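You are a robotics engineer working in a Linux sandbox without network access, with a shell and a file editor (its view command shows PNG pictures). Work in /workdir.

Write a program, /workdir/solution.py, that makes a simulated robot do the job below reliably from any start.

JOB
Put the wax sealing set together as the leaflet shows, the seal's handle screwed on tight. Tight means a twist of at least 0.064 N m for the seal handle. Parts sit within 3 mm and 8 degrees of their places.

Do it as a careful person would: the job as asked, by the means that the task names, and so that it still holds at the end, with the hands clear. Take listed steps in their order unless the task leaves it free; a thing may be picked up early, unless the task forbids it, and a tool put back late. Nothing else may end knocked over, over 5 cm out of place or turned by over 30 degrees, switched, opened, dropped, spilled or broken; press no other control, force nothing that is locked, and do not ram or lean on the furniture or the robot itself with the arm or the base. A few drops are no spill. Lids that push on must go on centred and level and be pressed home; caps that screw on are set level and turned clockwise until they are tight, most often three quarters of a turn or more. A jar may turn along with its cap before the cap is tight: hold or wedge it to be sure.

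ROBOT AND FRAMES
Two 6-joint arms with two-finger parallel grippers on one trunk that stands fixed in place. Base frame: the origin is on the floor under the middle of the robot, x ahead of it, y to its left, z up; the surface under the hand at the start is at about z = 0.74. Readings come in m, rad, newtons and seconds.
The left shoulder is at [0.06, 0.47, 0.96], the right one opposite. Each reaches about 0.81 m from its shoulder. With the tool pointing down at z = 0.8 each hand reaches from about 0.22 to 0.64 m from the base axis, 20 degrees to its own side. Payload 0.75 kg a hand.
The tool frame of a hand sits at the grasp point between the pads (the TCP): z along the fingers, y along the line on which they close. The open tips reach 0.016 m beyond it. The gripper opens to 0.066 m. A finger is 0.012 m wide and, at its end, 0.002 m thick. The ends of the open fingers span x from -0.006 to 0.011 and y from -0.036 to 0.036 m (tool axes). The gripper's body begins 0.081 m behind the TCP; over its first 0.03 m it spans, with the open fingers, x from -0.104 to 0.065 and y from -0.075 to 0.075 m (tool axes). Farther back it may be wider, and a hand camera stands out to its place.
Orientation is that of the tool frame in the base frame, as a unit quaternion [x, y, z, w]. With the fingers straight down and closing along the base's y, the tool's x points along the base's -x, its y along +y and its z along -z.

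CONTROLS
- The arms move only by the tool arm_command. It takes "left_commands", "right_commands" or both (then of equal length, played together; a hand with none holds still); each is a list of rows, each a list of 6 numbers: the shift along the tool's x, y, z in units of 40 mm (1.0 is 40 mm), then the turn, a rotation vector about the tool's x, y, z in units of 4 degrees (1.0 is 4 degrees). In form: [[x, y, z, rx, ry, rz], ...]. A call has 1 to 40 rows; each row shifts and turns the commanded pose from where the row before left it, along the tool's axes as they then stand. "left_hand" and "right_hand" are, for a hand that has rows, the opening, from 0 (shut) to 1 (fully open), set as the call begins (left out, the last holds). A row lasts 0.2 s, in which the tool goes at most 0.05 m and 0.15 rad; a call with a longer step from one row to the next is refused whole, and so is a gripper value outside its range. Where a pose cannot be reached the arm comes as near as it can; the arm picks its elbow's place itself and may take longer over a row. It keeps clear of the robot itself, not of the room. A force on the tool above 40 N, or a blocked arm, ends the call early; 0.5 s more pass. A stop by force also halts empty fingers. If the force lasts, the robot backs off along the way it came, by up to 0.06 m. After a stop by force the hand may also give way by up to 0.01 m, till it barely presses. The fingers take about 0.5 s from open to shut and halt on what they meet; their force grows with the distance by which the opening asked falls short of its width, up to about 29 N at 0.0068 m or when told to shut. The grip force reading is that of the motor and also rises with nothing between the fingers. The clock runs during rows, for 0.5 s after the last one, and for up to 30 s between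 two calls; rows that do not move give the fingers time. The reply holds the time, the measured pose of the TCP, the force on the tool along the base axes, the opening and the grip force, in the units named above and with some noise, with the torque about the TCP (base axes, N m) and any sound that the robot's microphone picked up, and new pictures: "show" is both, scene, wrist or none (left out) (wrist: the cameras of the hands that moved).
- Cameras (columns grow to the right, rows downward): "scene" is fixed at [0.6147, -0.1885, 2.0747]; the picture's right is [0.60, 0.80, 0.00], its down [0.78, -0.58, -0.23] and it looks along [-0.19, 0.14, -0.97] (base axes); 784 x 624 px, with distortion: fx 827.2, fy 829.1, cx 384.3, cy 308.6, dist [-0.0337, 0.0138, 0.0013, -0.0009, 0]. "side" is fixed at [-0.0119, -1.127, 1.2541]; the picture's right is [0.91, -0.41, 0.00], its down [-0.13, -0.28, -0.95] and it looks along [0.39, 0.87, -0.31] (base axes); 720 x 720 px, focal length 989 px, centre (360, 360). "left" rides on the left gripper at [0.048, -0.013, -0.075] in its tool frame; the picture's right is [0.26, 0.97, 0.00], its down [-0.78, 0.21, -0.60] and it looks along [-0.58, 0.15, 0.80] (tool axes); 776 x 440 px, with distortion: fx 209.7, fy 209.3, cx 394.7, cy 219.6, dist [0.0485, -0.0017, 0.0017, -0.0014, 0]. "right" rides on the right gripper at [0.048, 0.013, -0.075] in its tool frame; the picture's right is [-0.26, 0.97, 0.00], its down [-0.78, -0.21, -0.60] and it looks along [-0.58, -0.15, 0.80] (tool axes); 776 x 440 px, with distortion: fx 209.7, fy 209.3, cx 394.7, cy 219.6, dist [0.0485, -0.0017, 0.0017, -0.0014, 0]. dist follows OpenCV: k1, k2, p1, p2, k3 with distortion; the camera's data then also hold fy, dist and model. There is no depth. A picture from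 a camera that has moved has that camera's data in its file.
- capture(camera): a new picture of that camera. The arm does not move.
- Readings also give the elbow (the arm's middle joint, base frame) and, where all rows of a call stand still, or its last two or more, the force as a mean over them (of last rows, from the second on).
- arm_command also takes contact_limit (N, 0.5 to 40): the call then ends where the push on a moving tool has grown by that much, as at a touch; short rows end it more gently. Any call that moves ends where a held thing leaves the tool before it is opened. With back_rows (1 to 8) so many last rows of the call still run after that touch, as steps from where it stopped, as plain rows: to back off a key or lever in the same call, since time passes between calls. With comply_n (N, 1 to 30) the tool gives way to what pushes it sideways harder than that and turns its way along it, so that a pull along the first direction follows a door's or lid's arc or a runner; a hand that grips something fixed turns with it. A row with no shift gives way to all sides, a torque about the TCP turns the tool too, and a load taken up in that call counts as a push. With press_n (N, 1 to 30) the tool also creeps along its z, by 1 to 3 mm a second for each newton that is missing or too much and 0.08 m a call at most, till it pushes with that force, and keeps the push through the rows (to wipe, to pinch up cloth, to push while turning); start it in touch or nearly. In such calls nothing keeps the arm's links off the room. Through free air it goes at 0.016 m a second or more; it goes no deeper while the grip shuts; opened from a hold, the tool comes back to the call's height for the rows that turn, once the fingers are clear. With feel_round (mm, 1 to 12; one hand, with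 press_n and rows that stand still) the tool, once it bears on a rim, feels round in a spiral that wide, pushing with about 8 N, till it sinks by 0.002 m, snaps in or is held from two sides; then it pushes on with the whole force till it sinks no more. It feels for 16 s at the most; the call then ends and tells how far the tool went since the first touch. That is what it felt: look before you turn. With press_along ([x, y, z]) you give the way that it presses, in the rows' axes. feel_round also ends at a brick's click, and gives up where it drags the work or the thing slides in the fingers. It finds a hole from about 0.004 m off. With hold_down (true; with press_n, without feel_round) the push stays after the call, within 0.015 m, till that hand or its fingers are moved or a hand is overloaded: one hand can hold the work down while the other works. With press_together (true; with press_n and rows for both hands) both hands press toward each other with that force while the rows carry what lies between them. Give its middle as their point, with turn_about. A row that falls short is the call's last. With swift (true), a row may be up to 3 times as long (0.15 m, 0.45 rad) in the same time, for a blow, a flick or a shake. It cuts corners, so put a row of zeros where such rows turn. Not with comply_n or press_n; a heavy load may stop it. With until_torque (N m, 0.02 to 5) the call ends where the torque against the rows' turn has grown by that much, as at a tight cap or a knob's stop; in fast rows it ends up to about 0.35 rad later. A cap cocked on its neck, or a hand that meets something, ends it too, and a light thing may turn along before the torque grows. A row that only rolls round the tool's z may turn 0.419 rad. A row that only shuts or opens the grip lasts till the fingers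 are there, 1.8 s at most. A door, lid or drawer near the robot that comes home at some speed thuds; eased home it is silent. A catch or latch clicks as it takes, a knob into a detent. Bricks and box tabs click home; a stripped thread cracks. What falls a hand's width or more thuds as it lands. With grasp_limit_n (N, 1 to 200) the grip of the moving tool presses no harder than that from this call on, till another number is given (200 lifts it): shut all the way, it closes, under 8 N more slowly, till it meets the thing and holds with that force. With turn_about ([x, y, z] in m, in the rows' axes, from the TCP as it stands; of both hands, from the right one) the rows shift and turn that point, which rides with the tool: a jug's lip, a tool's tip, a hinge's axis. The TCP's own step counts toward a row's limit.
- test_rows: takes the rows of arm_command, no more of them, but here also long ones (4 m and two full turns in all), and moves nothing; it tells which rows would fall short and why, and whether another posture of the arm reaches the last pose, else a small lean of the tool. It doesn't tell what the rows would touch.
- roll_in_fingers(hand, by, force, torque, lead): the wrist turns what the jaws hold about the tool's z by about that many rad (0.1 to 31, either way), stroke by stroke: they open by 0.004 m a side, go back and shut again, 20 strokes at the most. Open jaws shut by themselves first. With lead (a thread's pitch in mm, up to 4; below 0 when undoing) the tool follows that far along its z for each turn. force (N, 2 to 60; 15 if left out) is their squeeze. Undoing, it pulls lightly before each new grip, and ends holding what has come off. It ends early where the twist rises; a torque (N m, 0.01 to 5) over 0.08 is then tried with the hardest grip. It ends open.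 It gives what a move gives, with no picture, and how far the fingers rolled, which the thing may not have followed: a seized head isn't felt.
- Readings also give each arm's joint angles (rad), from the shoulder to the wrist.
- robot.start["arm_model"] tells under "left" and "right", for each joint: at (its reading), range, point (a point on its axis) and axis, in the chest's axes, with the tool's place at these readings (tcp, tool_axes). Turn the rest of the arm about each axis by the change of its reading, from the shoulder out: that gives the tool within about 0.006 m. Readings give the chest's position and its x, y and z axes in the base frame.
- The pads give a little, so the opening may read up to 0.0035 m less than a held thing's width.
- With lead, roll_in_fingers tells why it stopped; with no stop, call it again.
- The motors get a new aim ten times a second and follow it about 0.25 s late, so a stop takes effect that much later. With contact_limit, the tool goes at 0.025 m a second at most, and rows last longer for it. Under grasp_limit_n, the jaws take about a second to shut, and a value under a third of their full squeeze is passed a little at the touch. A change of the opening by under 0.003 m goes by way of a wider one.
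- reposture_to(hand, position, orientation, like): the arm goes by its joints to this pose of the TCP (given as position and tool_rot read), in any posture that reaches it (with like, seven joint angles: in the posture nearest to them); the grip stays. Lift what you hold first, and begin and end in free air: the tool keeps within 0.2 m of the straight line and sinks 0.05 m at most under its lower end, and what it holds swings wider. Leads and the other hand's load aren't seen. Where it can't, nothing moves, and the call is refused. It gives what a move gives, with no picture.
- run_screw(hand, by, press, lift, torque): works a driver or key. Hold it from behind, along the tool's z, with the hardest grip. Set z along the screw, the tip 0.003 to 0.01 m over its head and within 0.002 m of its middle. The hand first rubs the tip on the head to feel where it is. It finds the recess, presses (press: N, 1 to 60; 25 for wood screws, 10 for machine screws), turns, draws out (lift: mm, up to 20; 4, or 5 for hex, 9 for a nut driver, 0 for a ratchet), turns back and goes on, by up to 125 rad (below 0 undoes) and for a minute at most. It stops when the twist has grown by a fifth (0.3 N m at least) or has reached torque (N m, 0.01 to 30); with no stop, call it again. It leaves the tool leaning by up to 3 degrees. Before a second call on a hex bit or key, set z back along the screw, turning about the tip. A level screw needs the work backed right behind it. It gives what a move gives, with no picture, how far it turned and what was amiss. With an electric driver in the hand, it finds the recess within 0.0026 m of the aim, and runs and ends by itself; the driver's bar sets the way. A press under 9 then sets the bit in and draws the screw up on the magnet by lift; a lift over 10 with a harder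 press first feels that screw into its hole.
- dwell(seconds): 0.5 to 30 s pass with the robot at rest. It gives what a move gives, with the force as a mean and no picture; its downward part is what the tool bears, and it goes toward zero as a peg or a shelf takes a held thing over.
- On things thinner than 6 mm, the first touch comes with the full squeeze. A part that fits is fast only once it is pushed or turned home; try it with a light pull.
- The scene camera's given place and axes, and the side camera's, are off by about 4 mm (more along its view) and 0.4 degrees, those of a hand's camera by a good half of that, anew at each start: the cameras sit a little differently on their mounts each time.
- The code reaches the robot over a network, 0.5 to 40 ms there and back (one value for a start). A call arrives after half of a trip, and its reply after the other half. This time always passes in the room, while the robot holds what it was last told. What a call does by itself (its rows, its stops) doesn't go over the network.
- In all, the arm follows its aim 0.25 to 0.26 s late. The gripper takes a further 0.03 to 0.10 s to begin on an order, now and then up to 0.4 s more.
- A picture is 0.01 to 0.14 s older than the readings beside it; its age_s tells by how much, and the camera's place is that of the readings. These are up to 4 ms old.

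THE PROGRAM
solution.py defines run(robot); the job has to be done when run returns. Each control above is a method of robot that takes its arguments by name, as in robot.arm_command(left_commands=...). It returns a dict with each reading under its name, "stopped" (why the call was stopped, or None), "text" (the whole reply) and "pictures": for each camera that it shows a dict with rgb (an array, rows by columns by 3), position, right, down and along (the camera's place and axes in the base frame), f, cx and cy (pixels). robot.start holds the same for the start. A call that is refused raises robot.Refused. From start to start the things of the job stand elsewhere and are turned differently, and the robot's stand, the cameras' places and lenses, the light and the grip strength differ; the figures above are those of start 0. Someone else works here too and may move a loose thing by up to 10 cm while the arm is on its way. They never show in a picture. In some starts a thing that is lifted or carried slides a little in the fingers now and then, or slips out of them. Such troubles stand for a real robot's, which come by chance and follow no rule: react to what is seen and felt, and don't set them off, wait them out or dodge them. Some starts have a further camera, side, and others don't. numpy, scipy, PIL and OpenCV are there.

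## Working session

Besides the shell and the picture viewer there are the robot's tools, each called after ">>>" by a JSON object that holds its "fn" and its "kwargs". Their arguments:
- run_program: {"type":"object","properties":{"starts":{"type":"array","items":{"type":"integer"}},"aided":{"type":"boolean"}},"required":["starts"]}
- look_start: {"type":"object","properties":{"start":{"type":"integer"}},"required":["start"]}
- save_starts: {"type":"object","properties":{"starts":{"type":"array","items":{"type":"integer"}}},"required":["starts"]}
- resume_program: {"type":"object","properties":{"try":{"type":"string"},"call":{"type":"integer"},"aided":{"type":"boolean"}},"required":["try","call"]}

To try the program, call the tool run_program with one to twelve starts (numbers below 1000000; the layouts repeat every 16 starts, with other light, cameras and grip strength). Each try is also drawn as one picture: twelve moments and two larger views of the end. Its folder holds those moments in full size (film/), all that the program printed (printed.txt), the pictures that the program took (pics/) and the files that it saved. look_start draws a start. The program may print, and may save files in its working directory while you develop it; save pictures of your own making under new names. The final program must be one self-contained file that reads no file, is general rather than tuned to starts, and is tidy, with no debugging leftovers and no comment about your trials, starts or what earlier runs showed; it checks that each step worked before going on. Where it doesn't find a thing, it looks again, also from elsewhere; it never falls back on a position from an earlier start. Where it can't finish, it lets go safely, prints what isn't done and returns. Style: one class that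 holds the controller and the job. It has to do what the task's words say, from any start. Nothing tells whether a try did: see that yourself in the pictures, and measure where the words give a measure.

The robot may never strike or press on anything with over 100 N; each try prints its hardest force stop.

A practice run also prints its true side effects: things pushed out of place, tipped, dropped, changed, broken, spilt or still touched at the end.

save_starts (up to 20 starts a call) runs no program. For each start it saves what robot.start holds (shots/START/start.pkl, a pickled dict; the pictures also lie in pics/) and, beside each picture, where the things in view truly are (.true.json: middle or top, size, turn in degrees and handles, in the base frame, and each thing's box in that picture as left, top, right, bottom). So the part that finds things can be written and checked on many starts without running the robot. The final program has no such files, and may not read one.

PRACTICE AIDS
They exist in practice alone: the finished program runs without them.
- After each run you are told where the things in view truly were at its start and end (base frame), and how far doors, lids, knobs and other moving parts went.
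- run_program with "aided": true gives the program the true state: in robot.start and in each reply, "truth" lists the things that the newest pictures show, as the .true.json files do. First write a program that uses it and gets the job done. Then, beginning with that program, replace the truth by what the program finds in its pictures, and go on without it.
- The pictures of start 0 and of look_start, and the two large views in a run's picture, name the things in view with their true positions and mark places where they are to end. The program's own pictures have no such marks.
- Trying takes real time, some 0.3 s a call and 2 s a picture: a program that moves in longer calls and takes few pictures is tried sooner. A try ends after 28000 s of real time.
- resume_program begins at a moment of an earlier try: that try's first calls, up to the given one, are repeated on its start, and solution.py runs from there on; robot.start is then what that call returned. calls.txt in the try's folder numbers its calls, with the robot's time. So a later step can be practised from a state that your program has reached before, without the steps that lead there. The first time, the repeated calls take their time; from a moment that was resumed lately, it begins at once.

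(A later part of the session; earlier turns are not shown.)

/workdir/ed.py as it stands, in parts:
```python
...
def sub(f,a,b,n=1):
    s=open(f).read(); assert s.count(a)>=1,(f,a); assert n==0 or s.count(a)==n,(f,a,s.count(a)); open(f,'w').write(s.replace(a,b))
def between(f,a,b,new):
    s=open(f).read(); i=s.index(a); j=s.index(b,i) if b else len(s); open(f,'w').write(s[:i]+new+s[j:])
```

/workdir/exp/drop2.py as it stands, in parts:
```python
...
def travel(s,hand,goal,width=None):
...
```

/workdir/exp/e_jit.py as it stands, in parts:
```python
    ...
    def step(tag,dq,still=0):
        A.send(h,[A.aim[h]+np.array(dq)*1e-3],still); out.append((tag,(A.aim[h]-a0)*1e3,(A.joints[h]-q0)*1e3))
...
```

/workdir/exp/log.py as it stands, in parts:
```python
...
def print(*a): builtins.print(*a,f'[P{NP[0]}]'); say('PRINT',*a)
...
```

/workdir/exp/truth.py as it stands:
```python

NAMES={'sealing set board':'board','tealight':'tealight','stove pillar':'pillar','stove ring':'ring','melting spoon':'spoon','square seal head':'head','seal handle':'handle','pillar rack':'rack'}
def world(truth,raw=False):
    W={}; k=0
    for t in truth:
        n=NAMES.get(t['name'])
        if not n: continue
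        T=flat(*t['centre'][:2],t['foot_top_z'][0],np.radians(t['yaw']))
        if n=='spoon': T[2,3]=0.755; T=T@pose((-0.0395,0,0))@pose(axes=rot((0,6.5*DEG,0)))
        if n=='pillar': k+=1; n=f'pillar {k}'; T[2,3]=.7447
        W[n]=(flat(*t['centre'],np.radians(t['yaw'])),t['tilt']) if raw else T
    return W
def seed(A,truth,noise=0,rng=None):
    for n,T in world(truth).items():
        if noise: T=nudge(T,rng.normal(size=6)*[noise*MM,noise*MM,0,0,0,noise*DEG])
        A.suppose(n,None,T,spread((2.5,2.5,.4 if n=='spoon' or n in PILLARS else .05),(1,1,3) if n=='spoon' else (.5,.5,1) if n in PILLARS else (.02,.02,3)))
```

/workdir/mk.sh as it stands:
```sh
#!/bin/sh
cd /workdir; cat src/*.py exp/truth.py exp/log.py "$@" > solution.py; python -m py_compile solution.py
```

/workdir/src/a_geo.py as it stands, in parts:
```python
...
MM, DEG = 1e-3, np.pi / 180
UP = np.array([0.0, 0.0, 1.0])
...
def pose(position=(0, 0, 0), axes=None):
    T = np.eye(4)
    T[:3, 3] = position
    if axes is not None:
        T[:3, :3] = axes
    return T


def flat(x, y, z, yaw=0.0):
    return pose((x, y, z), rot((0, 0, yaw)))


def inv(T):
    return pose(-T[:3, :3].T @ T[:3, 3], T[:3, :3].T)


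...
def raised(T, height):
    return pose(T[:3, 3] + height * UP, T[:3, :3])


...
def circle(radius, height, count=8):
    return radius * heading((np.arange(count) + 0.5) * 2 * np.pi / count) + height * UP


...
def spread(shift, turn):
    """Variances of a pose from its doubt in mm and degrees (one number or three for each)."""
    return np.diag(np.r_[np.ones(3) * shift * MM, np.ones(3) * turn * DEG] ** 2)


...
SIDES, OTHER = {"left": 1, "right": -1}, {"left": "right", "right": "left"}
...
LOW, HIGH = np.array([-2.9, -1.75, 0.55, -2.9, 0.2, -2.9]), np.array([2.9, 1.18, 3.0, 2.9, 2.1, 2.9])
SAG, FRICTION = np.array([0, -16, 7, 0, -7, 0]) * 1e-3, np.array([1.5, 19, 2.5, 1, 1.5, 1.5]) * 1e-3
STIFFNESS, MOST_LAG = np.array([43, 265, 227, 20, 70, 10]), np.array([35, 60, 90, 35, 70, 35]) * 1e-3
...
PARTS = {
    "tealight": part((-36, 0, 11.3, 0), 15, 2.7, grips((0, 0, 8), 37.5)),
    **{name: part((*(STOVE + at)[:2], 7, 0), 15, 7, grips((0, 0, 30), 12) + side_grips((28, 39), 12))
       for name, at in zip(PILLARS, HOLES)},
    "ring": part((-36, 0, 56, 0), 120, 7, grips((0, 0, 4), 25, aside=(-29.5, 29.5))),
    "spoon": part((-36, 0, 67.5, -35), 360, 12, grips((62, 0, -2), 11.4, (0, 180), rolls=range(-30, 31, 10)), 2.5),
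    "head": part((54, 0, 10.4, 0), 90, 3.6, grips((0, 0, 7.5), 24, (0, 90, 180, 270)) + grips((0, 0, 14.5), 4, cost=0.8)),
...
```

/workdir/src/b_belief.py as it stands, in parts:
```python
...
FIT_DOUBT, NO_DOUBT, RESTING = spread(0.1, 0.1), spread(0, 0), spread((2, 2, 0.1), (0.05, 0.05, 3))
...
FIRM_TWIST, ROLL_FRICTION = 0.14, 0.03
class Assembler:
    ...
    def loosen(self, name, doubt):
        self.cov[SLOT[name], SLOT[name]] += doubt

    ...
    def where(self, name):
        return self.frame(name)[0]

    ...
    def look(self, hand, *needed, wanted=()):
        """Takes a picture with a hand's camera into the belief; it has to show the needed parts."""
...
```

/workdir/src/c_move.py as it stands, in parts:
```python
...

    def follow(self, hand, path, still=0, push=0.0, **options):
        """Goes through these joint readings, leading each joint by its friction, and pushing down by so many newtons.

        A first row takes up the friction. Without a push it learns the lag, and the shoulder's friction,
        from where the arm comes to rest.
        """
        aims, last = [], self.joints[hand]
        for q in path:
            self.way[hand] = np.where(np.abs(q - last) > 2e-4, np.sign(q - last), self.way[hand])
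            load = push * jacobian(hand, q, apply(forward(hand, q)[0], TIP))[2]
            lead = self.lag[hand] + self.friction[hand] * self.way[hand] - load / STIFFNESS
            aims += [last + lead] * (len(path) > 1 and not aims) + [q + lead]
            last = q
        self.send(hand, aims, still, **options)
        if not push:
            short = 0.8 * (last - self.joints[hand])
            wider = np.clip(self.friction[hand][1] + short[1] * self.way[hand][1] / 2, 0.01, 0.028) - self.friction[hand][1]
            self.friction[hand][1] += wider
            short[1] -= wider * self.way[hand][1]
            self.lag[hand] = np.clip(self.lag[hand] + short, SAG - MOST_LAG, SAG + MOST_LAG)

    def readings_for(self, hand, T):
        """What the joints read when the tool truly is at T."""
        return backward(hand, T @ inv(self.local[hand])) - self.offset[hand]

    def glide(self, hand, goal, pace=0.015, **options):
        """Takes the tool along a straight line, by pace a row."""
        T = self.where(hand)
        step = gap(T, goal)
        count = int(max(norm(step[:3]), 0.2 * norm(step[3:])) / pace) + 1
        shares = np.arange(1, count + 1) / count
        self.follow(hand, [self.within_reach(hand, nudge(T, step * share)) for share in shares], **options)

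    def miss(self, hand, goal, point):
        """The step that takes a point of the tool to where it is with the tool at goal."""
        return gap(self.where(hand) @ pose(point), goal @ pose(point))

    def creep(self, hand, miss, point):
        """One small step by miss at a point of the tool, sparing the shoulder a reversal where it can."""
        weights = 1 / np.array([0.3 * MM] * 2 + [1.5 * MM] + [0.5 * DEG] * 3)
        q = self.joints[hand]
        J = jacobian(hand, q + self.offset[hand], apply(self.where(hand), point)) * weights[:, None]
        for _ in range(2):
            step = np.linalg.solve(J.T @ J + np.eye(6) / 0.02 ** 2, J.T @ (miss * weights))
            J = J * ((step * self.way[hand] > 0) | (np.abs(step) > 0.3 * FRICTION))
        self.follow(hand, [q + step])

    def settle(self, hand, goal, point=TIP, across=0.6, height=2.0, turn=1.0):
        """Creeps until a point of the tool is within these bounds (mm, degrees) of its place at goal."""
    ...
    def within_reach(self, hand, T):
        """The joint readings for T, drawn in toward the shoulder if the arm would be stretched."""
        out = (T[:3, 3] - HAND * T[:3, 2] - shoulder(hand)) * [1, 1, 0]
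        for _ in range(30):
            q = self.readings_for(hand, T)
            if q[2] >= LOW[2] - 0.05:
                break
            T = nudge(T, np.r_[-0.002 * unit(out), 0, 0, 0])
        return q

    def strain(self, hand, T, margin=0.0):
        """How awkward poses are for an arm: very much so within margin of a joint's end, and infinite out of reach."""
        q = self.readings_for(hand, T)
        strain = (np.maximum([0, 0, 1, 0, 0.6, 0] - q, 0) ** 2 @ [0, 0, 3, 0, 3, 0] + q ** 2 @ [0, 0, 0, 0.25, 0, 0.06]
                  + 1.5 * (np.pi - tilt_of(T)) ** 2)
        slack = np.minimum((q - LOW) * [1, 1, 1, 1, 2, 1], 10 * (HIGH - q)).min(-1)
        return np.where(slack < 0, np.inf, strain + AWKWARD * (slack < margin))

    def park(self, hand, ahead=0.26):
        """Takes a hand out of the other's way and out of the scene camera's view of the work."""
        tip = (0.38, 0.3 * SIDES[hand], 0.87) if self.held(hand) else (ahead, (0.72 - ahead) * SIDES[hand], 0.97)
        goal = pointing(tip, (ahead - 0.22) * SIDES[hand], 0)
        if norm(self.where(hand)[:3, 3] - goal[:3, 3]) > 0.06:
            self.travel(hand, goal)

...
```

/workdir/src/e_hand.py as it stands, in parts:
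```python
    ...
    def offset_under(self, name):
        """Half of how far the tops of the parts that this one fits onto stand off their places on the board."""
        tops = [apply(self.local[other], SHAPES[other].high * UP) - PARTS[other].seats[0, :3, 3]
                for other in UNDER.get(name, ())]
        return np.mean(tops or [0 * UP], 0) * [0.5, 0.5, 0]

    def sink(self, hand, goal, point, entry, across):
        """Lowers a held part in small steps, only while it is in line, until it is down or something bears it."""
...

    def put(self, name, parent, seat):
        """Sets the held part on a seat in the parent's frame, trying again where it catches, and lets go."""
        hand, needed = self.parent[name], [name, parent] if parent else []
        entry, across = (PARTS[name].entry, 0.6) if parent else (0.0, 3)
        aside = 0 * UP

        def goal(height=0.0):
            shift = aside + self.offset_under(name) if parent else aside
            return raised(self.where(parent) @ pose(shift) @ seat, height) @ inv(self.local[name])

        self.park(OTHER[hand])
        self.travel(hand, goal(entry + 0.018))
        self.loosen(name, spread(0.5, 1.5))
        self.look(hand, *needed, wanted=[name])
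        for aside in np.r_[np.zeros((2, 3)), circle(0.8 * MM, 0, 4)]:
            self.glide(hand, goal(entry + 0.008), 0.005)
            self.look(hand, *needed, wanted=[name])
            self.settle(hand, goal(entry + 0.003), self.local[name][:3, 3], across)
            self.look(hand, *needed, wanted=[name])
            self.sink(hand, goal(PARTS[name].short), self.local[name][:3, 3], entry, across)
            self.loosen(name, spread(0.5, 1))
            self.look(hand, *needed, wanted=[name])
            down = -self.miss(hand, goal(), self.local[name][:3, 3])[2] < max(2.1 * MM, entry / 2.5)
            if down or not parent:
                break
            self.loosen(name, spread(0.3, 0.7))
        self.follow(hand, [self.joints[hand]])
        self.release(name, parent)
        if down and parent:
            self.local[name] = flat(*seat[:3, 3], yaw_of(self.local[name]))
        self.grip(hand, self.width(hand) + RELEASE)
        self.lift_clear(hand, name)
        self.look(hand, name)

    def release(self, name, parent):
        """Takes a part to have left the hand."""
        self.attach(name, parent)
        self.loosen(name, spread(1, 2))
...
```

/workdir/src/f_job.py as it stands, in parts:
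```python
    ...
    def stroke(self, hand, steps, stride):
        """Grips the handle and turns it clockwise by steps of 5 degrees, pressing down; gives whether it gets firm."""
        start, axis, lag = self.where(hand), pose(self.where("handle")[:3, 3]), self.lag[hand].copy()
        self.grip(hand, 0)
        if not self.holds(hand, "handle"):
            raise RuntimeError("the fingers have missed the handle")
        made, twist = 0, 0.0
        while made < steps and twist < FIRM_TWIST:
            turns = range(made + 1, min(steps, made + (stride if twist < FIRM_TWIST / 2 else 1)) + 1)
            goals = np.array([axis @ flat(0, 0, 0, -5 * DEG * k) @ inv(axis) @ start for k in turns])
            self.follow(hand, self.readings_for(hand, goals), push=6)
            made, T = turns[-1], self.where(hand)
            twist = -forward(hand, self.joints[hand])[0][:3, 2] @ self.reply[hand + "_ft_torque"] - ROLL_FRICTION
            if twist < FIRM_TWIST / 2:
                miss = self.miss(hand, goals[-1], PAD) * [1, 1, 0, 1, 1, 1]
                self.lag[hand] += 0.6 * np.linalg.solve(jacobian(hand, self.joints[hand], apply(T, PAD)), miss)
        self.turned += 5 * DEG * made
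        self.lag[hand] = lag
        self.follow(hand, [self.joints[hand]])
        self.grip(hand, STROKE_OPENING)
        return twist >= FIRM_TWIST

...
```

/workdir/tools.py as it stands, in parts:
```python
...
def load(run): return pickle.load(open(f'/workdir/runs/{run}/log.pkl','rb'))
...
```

View /workdir/v/a.png

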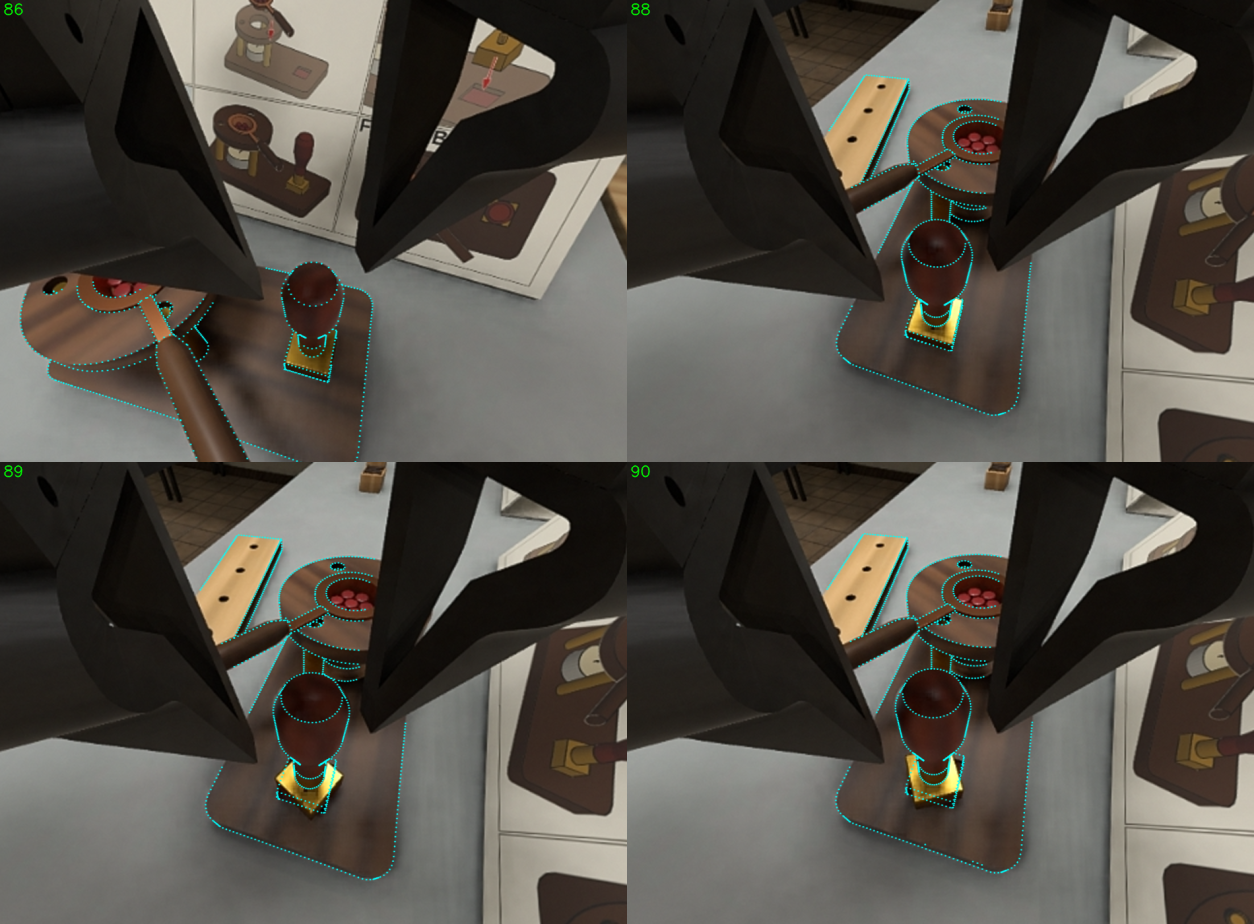

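```bash
cd /workdir; export OMP_NUM_THREADS=1 OPENBLAS_NUM_THREADS=1; cat > t36.py <<'E'
import re,glob,sys,numpy as np
np.set_printoptions(precision=1,suppress=True,linewidth=200)
for d in sorted(sum((glob.glob(f'runs/{a}_*') for a in sys.argv[1:]),[])):
    S=[];lean=None
    for l in open(d+'/log.txt'):
        s=l.strip()
        if s.startswith('<plan_strokes'): lean=s[14]+str(180-int(s.split('/')[-1].split(',')[0]))
        if s.startswith('>stroke'): S.append([])
        if s.startswith('s ['): S[-1].append([*map(float,re.search(r'\[([^\]]*)\]',s)[1].split()),float(re.search(r'Fz (\S+)',s)[1])])
    if S:
        A=np.concatenate([np.array(s) for s in S if s])
        print(d[5:],lean,'min z',np.array([min(r[2] for r in s) for s in S if s])[:14],'z',np.percentile(A[:,2],[5,50,95]),'Fz',np.percentile(A[:,6],[5,50,95]))
E
python t36.py 026 027; python - <<'E'
import pickle,numpy as np
np.set_printoptions(precision=1,suppress=True,linewidth=200)
R=pickle.load(open('runs/027_start63/log.pkl','rb'))
q0=None
for c,h,aim,q,rep in R:
    if 466<=c<=484:
        if q0 is None: q0=q
        print(c,h,(q-q0)[:5]*1e3,'lead',(aim-q)*1e3,np.array(rep[h+'_position'])*1e3,rep[h+'_contact_force'])
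E
```

```text
026_start44 l40 min z [-0.6  0.1 -0.  -0.1  0.2 -0.9 -0.3 -0.3 -0.7 -0.7  0.1 -0.2 -0.1 -0.4] z [-0.6  0.1  0.6] Fz [-1.1  7.2 10.3]
026_start48 r30 min z [ 0.4 -0.5 -0.9 -0.5 -0.4 -0.2 -0.6 -1.4 -0.7 -0.7 -0.7 -0.8 -1.   0.2] z [-0.9 -0.3  0.6] Fz [0.2 6.5 9.6]
026_start50 r25 min z [-0.2  0.2  0.3  0.4  0.3  0.5  0.6  0.7 -0.1  0.4  0.5  0.4  0.9] z [0.1 0.8 1.4] Fz [-0.7  5.7  8.4]
027_start60 l40 min z [ 0.6 -1.4 -1.5 -1.  -1.6 -1.4 -0.8 -1.1 -0.9 -0.9 -1.  -1.4 -0.9 -1.3] z [-1.3 -0.6  0.3] Fz [-2.9  6.   9.2]
027_start61 r40 min z [-1.5 -0.8 -1.6 -1.6 -1.1 -1.5 -2.2 -1.4 -1.7 -1.4 -1.3 -1.5 -1.3 -1.1] z [-1.8 -1.1  0.1] Fz [2.2 7.2 9.4]
027_start63 r0 min z [-1.3 -0.1  0.4 -0.9  0.7  0.5  1.5  0.3  0.3 -0. ] z [-0.9  0.8  2.1] Fz [-2.7  3.9  9.1]
027_start64 r30 min z [-1.1 -1.3 -1.4 -1.7 -1.8 -1.8 -1.3 -1.8 -1.9 -1.9 -2.5 -2.  -2.  -0.6] z [-1.9 -1.1  0. ] Fz [0.7 6.6 9.3]
027_start65 r20 min z [ 0.7 -0.6 -0.4 -0.1 -0.3 -0.2 -0.6 -0.3 -0.2 -0.2 -0.1  0. ] z [-0.4 -0.1  0.9] Fz [-0.1  5.9  8.3]
027_start66 r20 min z [ 0.1  0.6  0.3  0.5 -0.   0.   0.2  0.5  0.1  1.2  0.7  0.7] z [0.2 0.9 1.7] Fz [1.6 5.5 7.8]
027_start67 r10 min z [ 0.1 -0.1  0.2  0.2  0.   0.3  0.1  0.1  0.4  0.4 -0.8] z [0.  0.3 0.8] Fz [2.9 6.1 7.7]
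027_start68 r20 min z [-0.2  0.   0.1 -0.3  0.1 -0.1  0.1  0.3 -0.2 -0.2  0.2] z [-0.1  0.7  1.6] Fz [-1.4  6.7  8.8]
027_start69 r0 min z [-0.4  0.1  0.   0.5 -1.5 -1.8 -3.5 -0.5 -0.5  0.2] z [-0.3  0.6  1.1] Fz [-1.4  3.7 10.8]
027_start78 r35 min z [-0.7 -0.9 -0.8 -0.9 -0.8 -0.9 -0.7 -1.4 -0.8 -1.  -0.7 -0.8 -0.7 -1.1] z [-0.9 -0.3  1.1] Fz [2.  6.1 9.1]
466 right [0. 0. 0. 0. 0.] lead [ -6.2 -14.4  50.2   4.4 -29.3  -9.9] [ 511.7 -111.6  832.4] [-1.0, -0.6, 2.2]
469 right [ -1.3   2.1  14.4   1.6 -15.7] lead [ -5.8 -14.1  40.4   3.5 -19.9  -9.3] [ 511.4 -112.4  826.9] [4.9, 4.8, 2.5]
470 right [ -4.   -0.6  28.7   5.2 -30.1] lead [ -3.1 -11.4  26.1   0.   -5.5  -8.5] [ 511.6 -113.3  824.2] [8.8, 7.4, 5.7]
471 right [ -4.7   1.6  24.8   7.6 -26.2] lead [ 0.6  0.3 32.7  2.5 -7.2  5.8] [ 511.5 -113.3  824.1] [-4.5, -4.8, 5.2]
472 right [ -4.3   5.3  17.9   7.5 -19.5] lead [ 2.   0.4 32.3  0.3 -9.7  8.1] [ 511.3 -113.2  824. ] [-10.1, -9.9, 4.2]
473 right [ -3.1   5.   18.2   5.8 -19.8] lead [ 2.4  2.5 28.7  0.1 -9.7  6.2] [ 511.1 -112.9  824.1] [-5.9, -5.8, 5.0]
474 right [  0.2   5.6  16.7   1.2 -18.4] lead [ -0.2 -37.6  26.7   2.  -11.8   2.6] [ 510.5 -112.1  824.2] [1.0, -0.5, -3.2]
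475 right [ -1.9   4.8  17.    7.5 -20.5] lead [ -2.5 -35.6  24.   -0.1 -11.7   7.1] [ 510.8 -111.8  824.5] [-2.8, -2.9, -2.9]
476 right [ -2.1   5.9   5.2   6.5 -11.5] lead [ -2.4 -34.9  32.7  -2.6 -21.1   6.7] [ 511.8 -111.4  827.4] [-10.1, -8.6, -3.3]
477 right [ -1.6   6.3   2.1   3.4 -16.2] lead [ -3.  -36.3  42.8  -0.4 -21.8   3.8] [ 513.3 -110.6  828.1] [2.7, 3.0, 0.9]
478 right [ -0.8   3.6   8.    4.9 -18.5] lead [ -4.4 -35.6  40.8   0.9 -18.8   3. ] [ 512.3 -110.4  827.9] [-2.7, -2.4, -1.7]
479 right [ -1.4   7.4   1.1   7.  -10.7] lead [ -4.8   1.2  48.6  -1.5 -25.4   6.2] [ 512.  -110.6  827.7] [-11.0, -9.2, 9.1]
480 right [ -1.6   7.6   1.1   7.5 -13.3] lead [ -5.2 -42.7  53.9  -6.  -26.7   4.5] [ 512.4 -110.3  827.6] [14.2, 12.8, 3.0]
481 right [ -1.7  -1.4  18.3   2.1 -24.4] lead [ -5.7 -36.7  42.8  -3.3 -18.7  -0. ] [ 512.4 -111.7  827.8] [-2.6, -2.3, -1.9]
482 right [ -2.4   4.6   6.9  -0.2 -16.3] lead [ -5.5   0.3  50.6  -0.8 -20.5   8. ] [ 513.3 -112.1  827.7] [-6.6, -4.1, 8.8]
483 right [ -2.6   4.2   7.3  -0.2 -16.2] lead [ -5.7 -13.8  41.6   1.6 -18.4 -10.7] [ 513.3 -112.2  827.8] [-10.3, -8.6, 2.3]
484 right [ -2.8   5.9   7.   -0.1 -13.2] lead [ -5.5 -15.5  41.9   1.6 -21.5 -10.4] [ 512.8 -112.8  826.9] [-9.8, -8.4, 1.6]
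```

```bash
cd /workdir; python - <<'E'
from ed import *
sub(G,'rolls=range(-30, 31, 10)), 2.5)','rolls=range(-30, 31, 10)), 5)')
sub(C,'@ [0, 0, 3, 0, 3, 0] + q','@ [0, 0, 6, 0, 3, 0] + q')
sub(C,'''    def follow(self, hand, path, still=0, push=0.0, **options):
        """Goes through these joint readings, leading each joint by its friction, and pushing down by so many newtons.

        A first row takes up the friction. Without a push it learns the lag, and the shoulder's friction,
        from where the arm comes to rest.
        """
        aims, last = [], self.joints[hand]
        for q in path:
            self.way[hand] = np.where(np.abs(q - last) > 2e-4, np.sign(q - last), self.way[hand])
''','''    def follow(self, hand, path, still=0, push=0.0, since=None, **options):
        """Goes through these joint readings, leading each joint by its friction, and pushing down by so many newtons.

        A first row takes up the friction, where the arm stands or at the readings since. With a push the shoulder
        is led up only where it plainly has to rise. Without one, the lag and the shoulder's friction are learned
        from where the arm comes to rest.
        """
        aims, last = [], self.joints[hand] if since is None else since
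        for q in path:
            change = q - last + np.array([0, 0.25e-3, 0, 0, 0, 0]) * push
            self.way[hand] = np.where(np.abs(change) > 2e-4, np.sign(change), self.way[hand])
''')
sub(C,'''        self.follow(hand, [q + step])
''','''        if step[2] < 0 and q[2] + step[2] < STRETCHED:
            raise RuntimeError(f"the {hand} arm is at the end of its reach")
        self.follow(hand, [q + step])
''')
sub(C,'if q[2] >= LOW[2] - 0.05:','if q[2] >= STRETCHED:')
sub(G,'SAG, FRICTION =','STRETCHED = LOW[2] - 0.05\nSAG, FRICTION =')
sub(J,'''            turns = range(made + 1, min(steps, made + (stride if twist < FIRM_TWIST / 2 else 1)) + 1)
            goals = np.array([axis @ flat(0, 0, 0, -5 * DEG * k) @ inv(axis) @ start for k in turns])
            self.follow(hand, self.readings_for(hand, goals), push=6)
''','''            turns = range(made, min(steps, made + (stride if twist < FIRM_TWIST / 2 else 1)) + 1)
            goals = np.array([axis @ flat(0, 0, 0, -5 * DEG * k) @ inv(axis) @ start for k in turns])
            since, *path = self.readings_for(hand, goals)
            self.follow(hand, path, push=6, since=since)
''')
between(H,'''    def put(self, name, parent, seat):''','''        self.follow(hand, [self.joints[hand]])
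        self.release''','''    def put(self, name, parent, seat):
        """Sets the held part on a seat in the parent's frame, trying again where it catches, and lets go."""
        hand, needed = self.parent[name], [name, parent] if parent else []
        entry, across = (PARTS[name].entry, 0.6) if parent else (0.0, 3)
        aside, short = 0 * UP, PARTS[name].short

        def goal(height=0.0):
            shift = aside + self.offset_under(name) if parent else aside
            return raised(self.where(parent) @ pose(shift) @ seat, height) @ inv(self.local[name])

        def check(doubt=NO_DOUBT):
            """Looks, and gives the part's height over its seat."""
            self.loosen(name, doubt)
            self.look(hand, *needed, wanted=[name])
            return -self.miss(hand, goal(), self.local[name][:3, 3])[2]

        self.park(OTHER[hand])
        self.travel(hand, goal(entry + 0.018))
        height = check(spread(0.5, 1.5))
        for aside in np.r_[np.zeros((2, 3)), circle(0.8 * MM, 0, 4)]:
            if height < entry + 0.003:
                self.glide(hand, raised(self.where(hand), entry + 0.01 - height), 0.005)
                check(spread(0.3, 0.7))
            if self.strain(hand, goal(entry + 0.003)) == np.inf:
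                raise RuntimeError(f"the {name} does not reach its place as it is held")
            self.glide(hand, goal(entry + 0.008), 0.005)
            check()
            self.settle(hand, goal(entry + 0.003), self.local[name][:3, 3], across)
            check()
            self.sink(hand, goal(short), self.local[name][:3, 3], entry, across)
            height = check(spread(0.5, 1))
            down = height < short + max(2.1 * MM, entry / 2.5)
            if down or not parent:
                break
        if height > entry + short + 0.006:
            raise RuntimeError(f"the {name} does not come down to its place")
''')
E
sed -n '/def put/,/def release/p' src/e_hand.py; cat ed.py
```

```text
    def put(self, name, parent, seat):
        """Sets the held part on a seat in the parent's frame, trying again where it catches, and lets go."""
        hand, needed = self.parent[name], [name, parent] if parent else []
        entry, across = (PARTS[name].entry, 0.6) if parent else (0.0, 3)
        aside, short = 0 * UP, PARTS[name].short

        def goal(height=0.0):
            shift = aside + self.offset_under(name) if parent else aside
            return raised(self.where(parent) @ pose(shift) @ seat, height) @ inv(self.local[name])

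        def check(doubt=NO_DOUBT):
            """Looks, and gives the part's height over its seat."""
            self.loosen(name, doubt)
            self.look(hand, *needed, wanted=[name])
            return -self.miss(hand, goal(), self.local[name][:3, 3])[2]

        self.park(OTHER[hand])
        self.travel(hand, goal(entry + 0.018))
        height = check(spread(0.5, 1.5))
        for aside in np.r_[np.zeros((2, 3)), circle(0.8 * MM, 0, 4)]:
            if height < entry + 0.003:
                self.glide(hand, raised(self.where(hand), entry + 0.01 - height), 0.005)
                check(spread(0.3, 0.7))
            if self.strain(hand, goal(entry + 0.003)) == np.inf:
                raise RuntimeError(f"the {name} does not reach its place as it is held")
            self.glide(hand, goal(entry + 0.008), 0.005)
            check()
            self.settle(hand, goal(entry + 0.003), self.local[name][:3, 3], across)
            check()
            self.sink(hand, goal(short), self.local[name][:3, 3], entry, across)
            height = check(spread(0.5, 1))
            down = height < short + max(2.1 * MM, entry / 2.5)
            if down or not parent:
                break
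        if height > entry + short + 0.006:
            raise RuntimeError(f"the {name} does not come down to its place")
        self.follow(hand, [self.joints[hand]])
        self.release(name, parent)
        if down and parent:
            self.local[name] = flat(*seat[:3, 3], yaw_of(self.local[name]))
        self.grip(hand, self.width(hand) + RELEASE)
        self.lift_clear(hand, name)
        self.look(hand, name)

    def release(self, name, parent):
G,S,B,C,D,H,J=['/workdir/src/'+x for x in('a_geo.py','a_scene.py','b_belief.py','c_move.py','d_find.py','e_hand.py','f_job.py')]
def sub(f,a,b,n=1):
    s=open(f).read(); assert s.count(a)>=1,(f,a); assert n==0 or s.count(a)==n,(f,a,s.count(a)); open(f,'w').write(s.replace(a,b))
def between(f,a,b,new):
    s=open(f).read(); i=s.index(a); j=s.index(b,i) if b else len(s); open(f,'w').write(s[:i]+new+s[j:])
```

```bash
cd /workdir; ./mk.sh; echo built
```

```text
built
```

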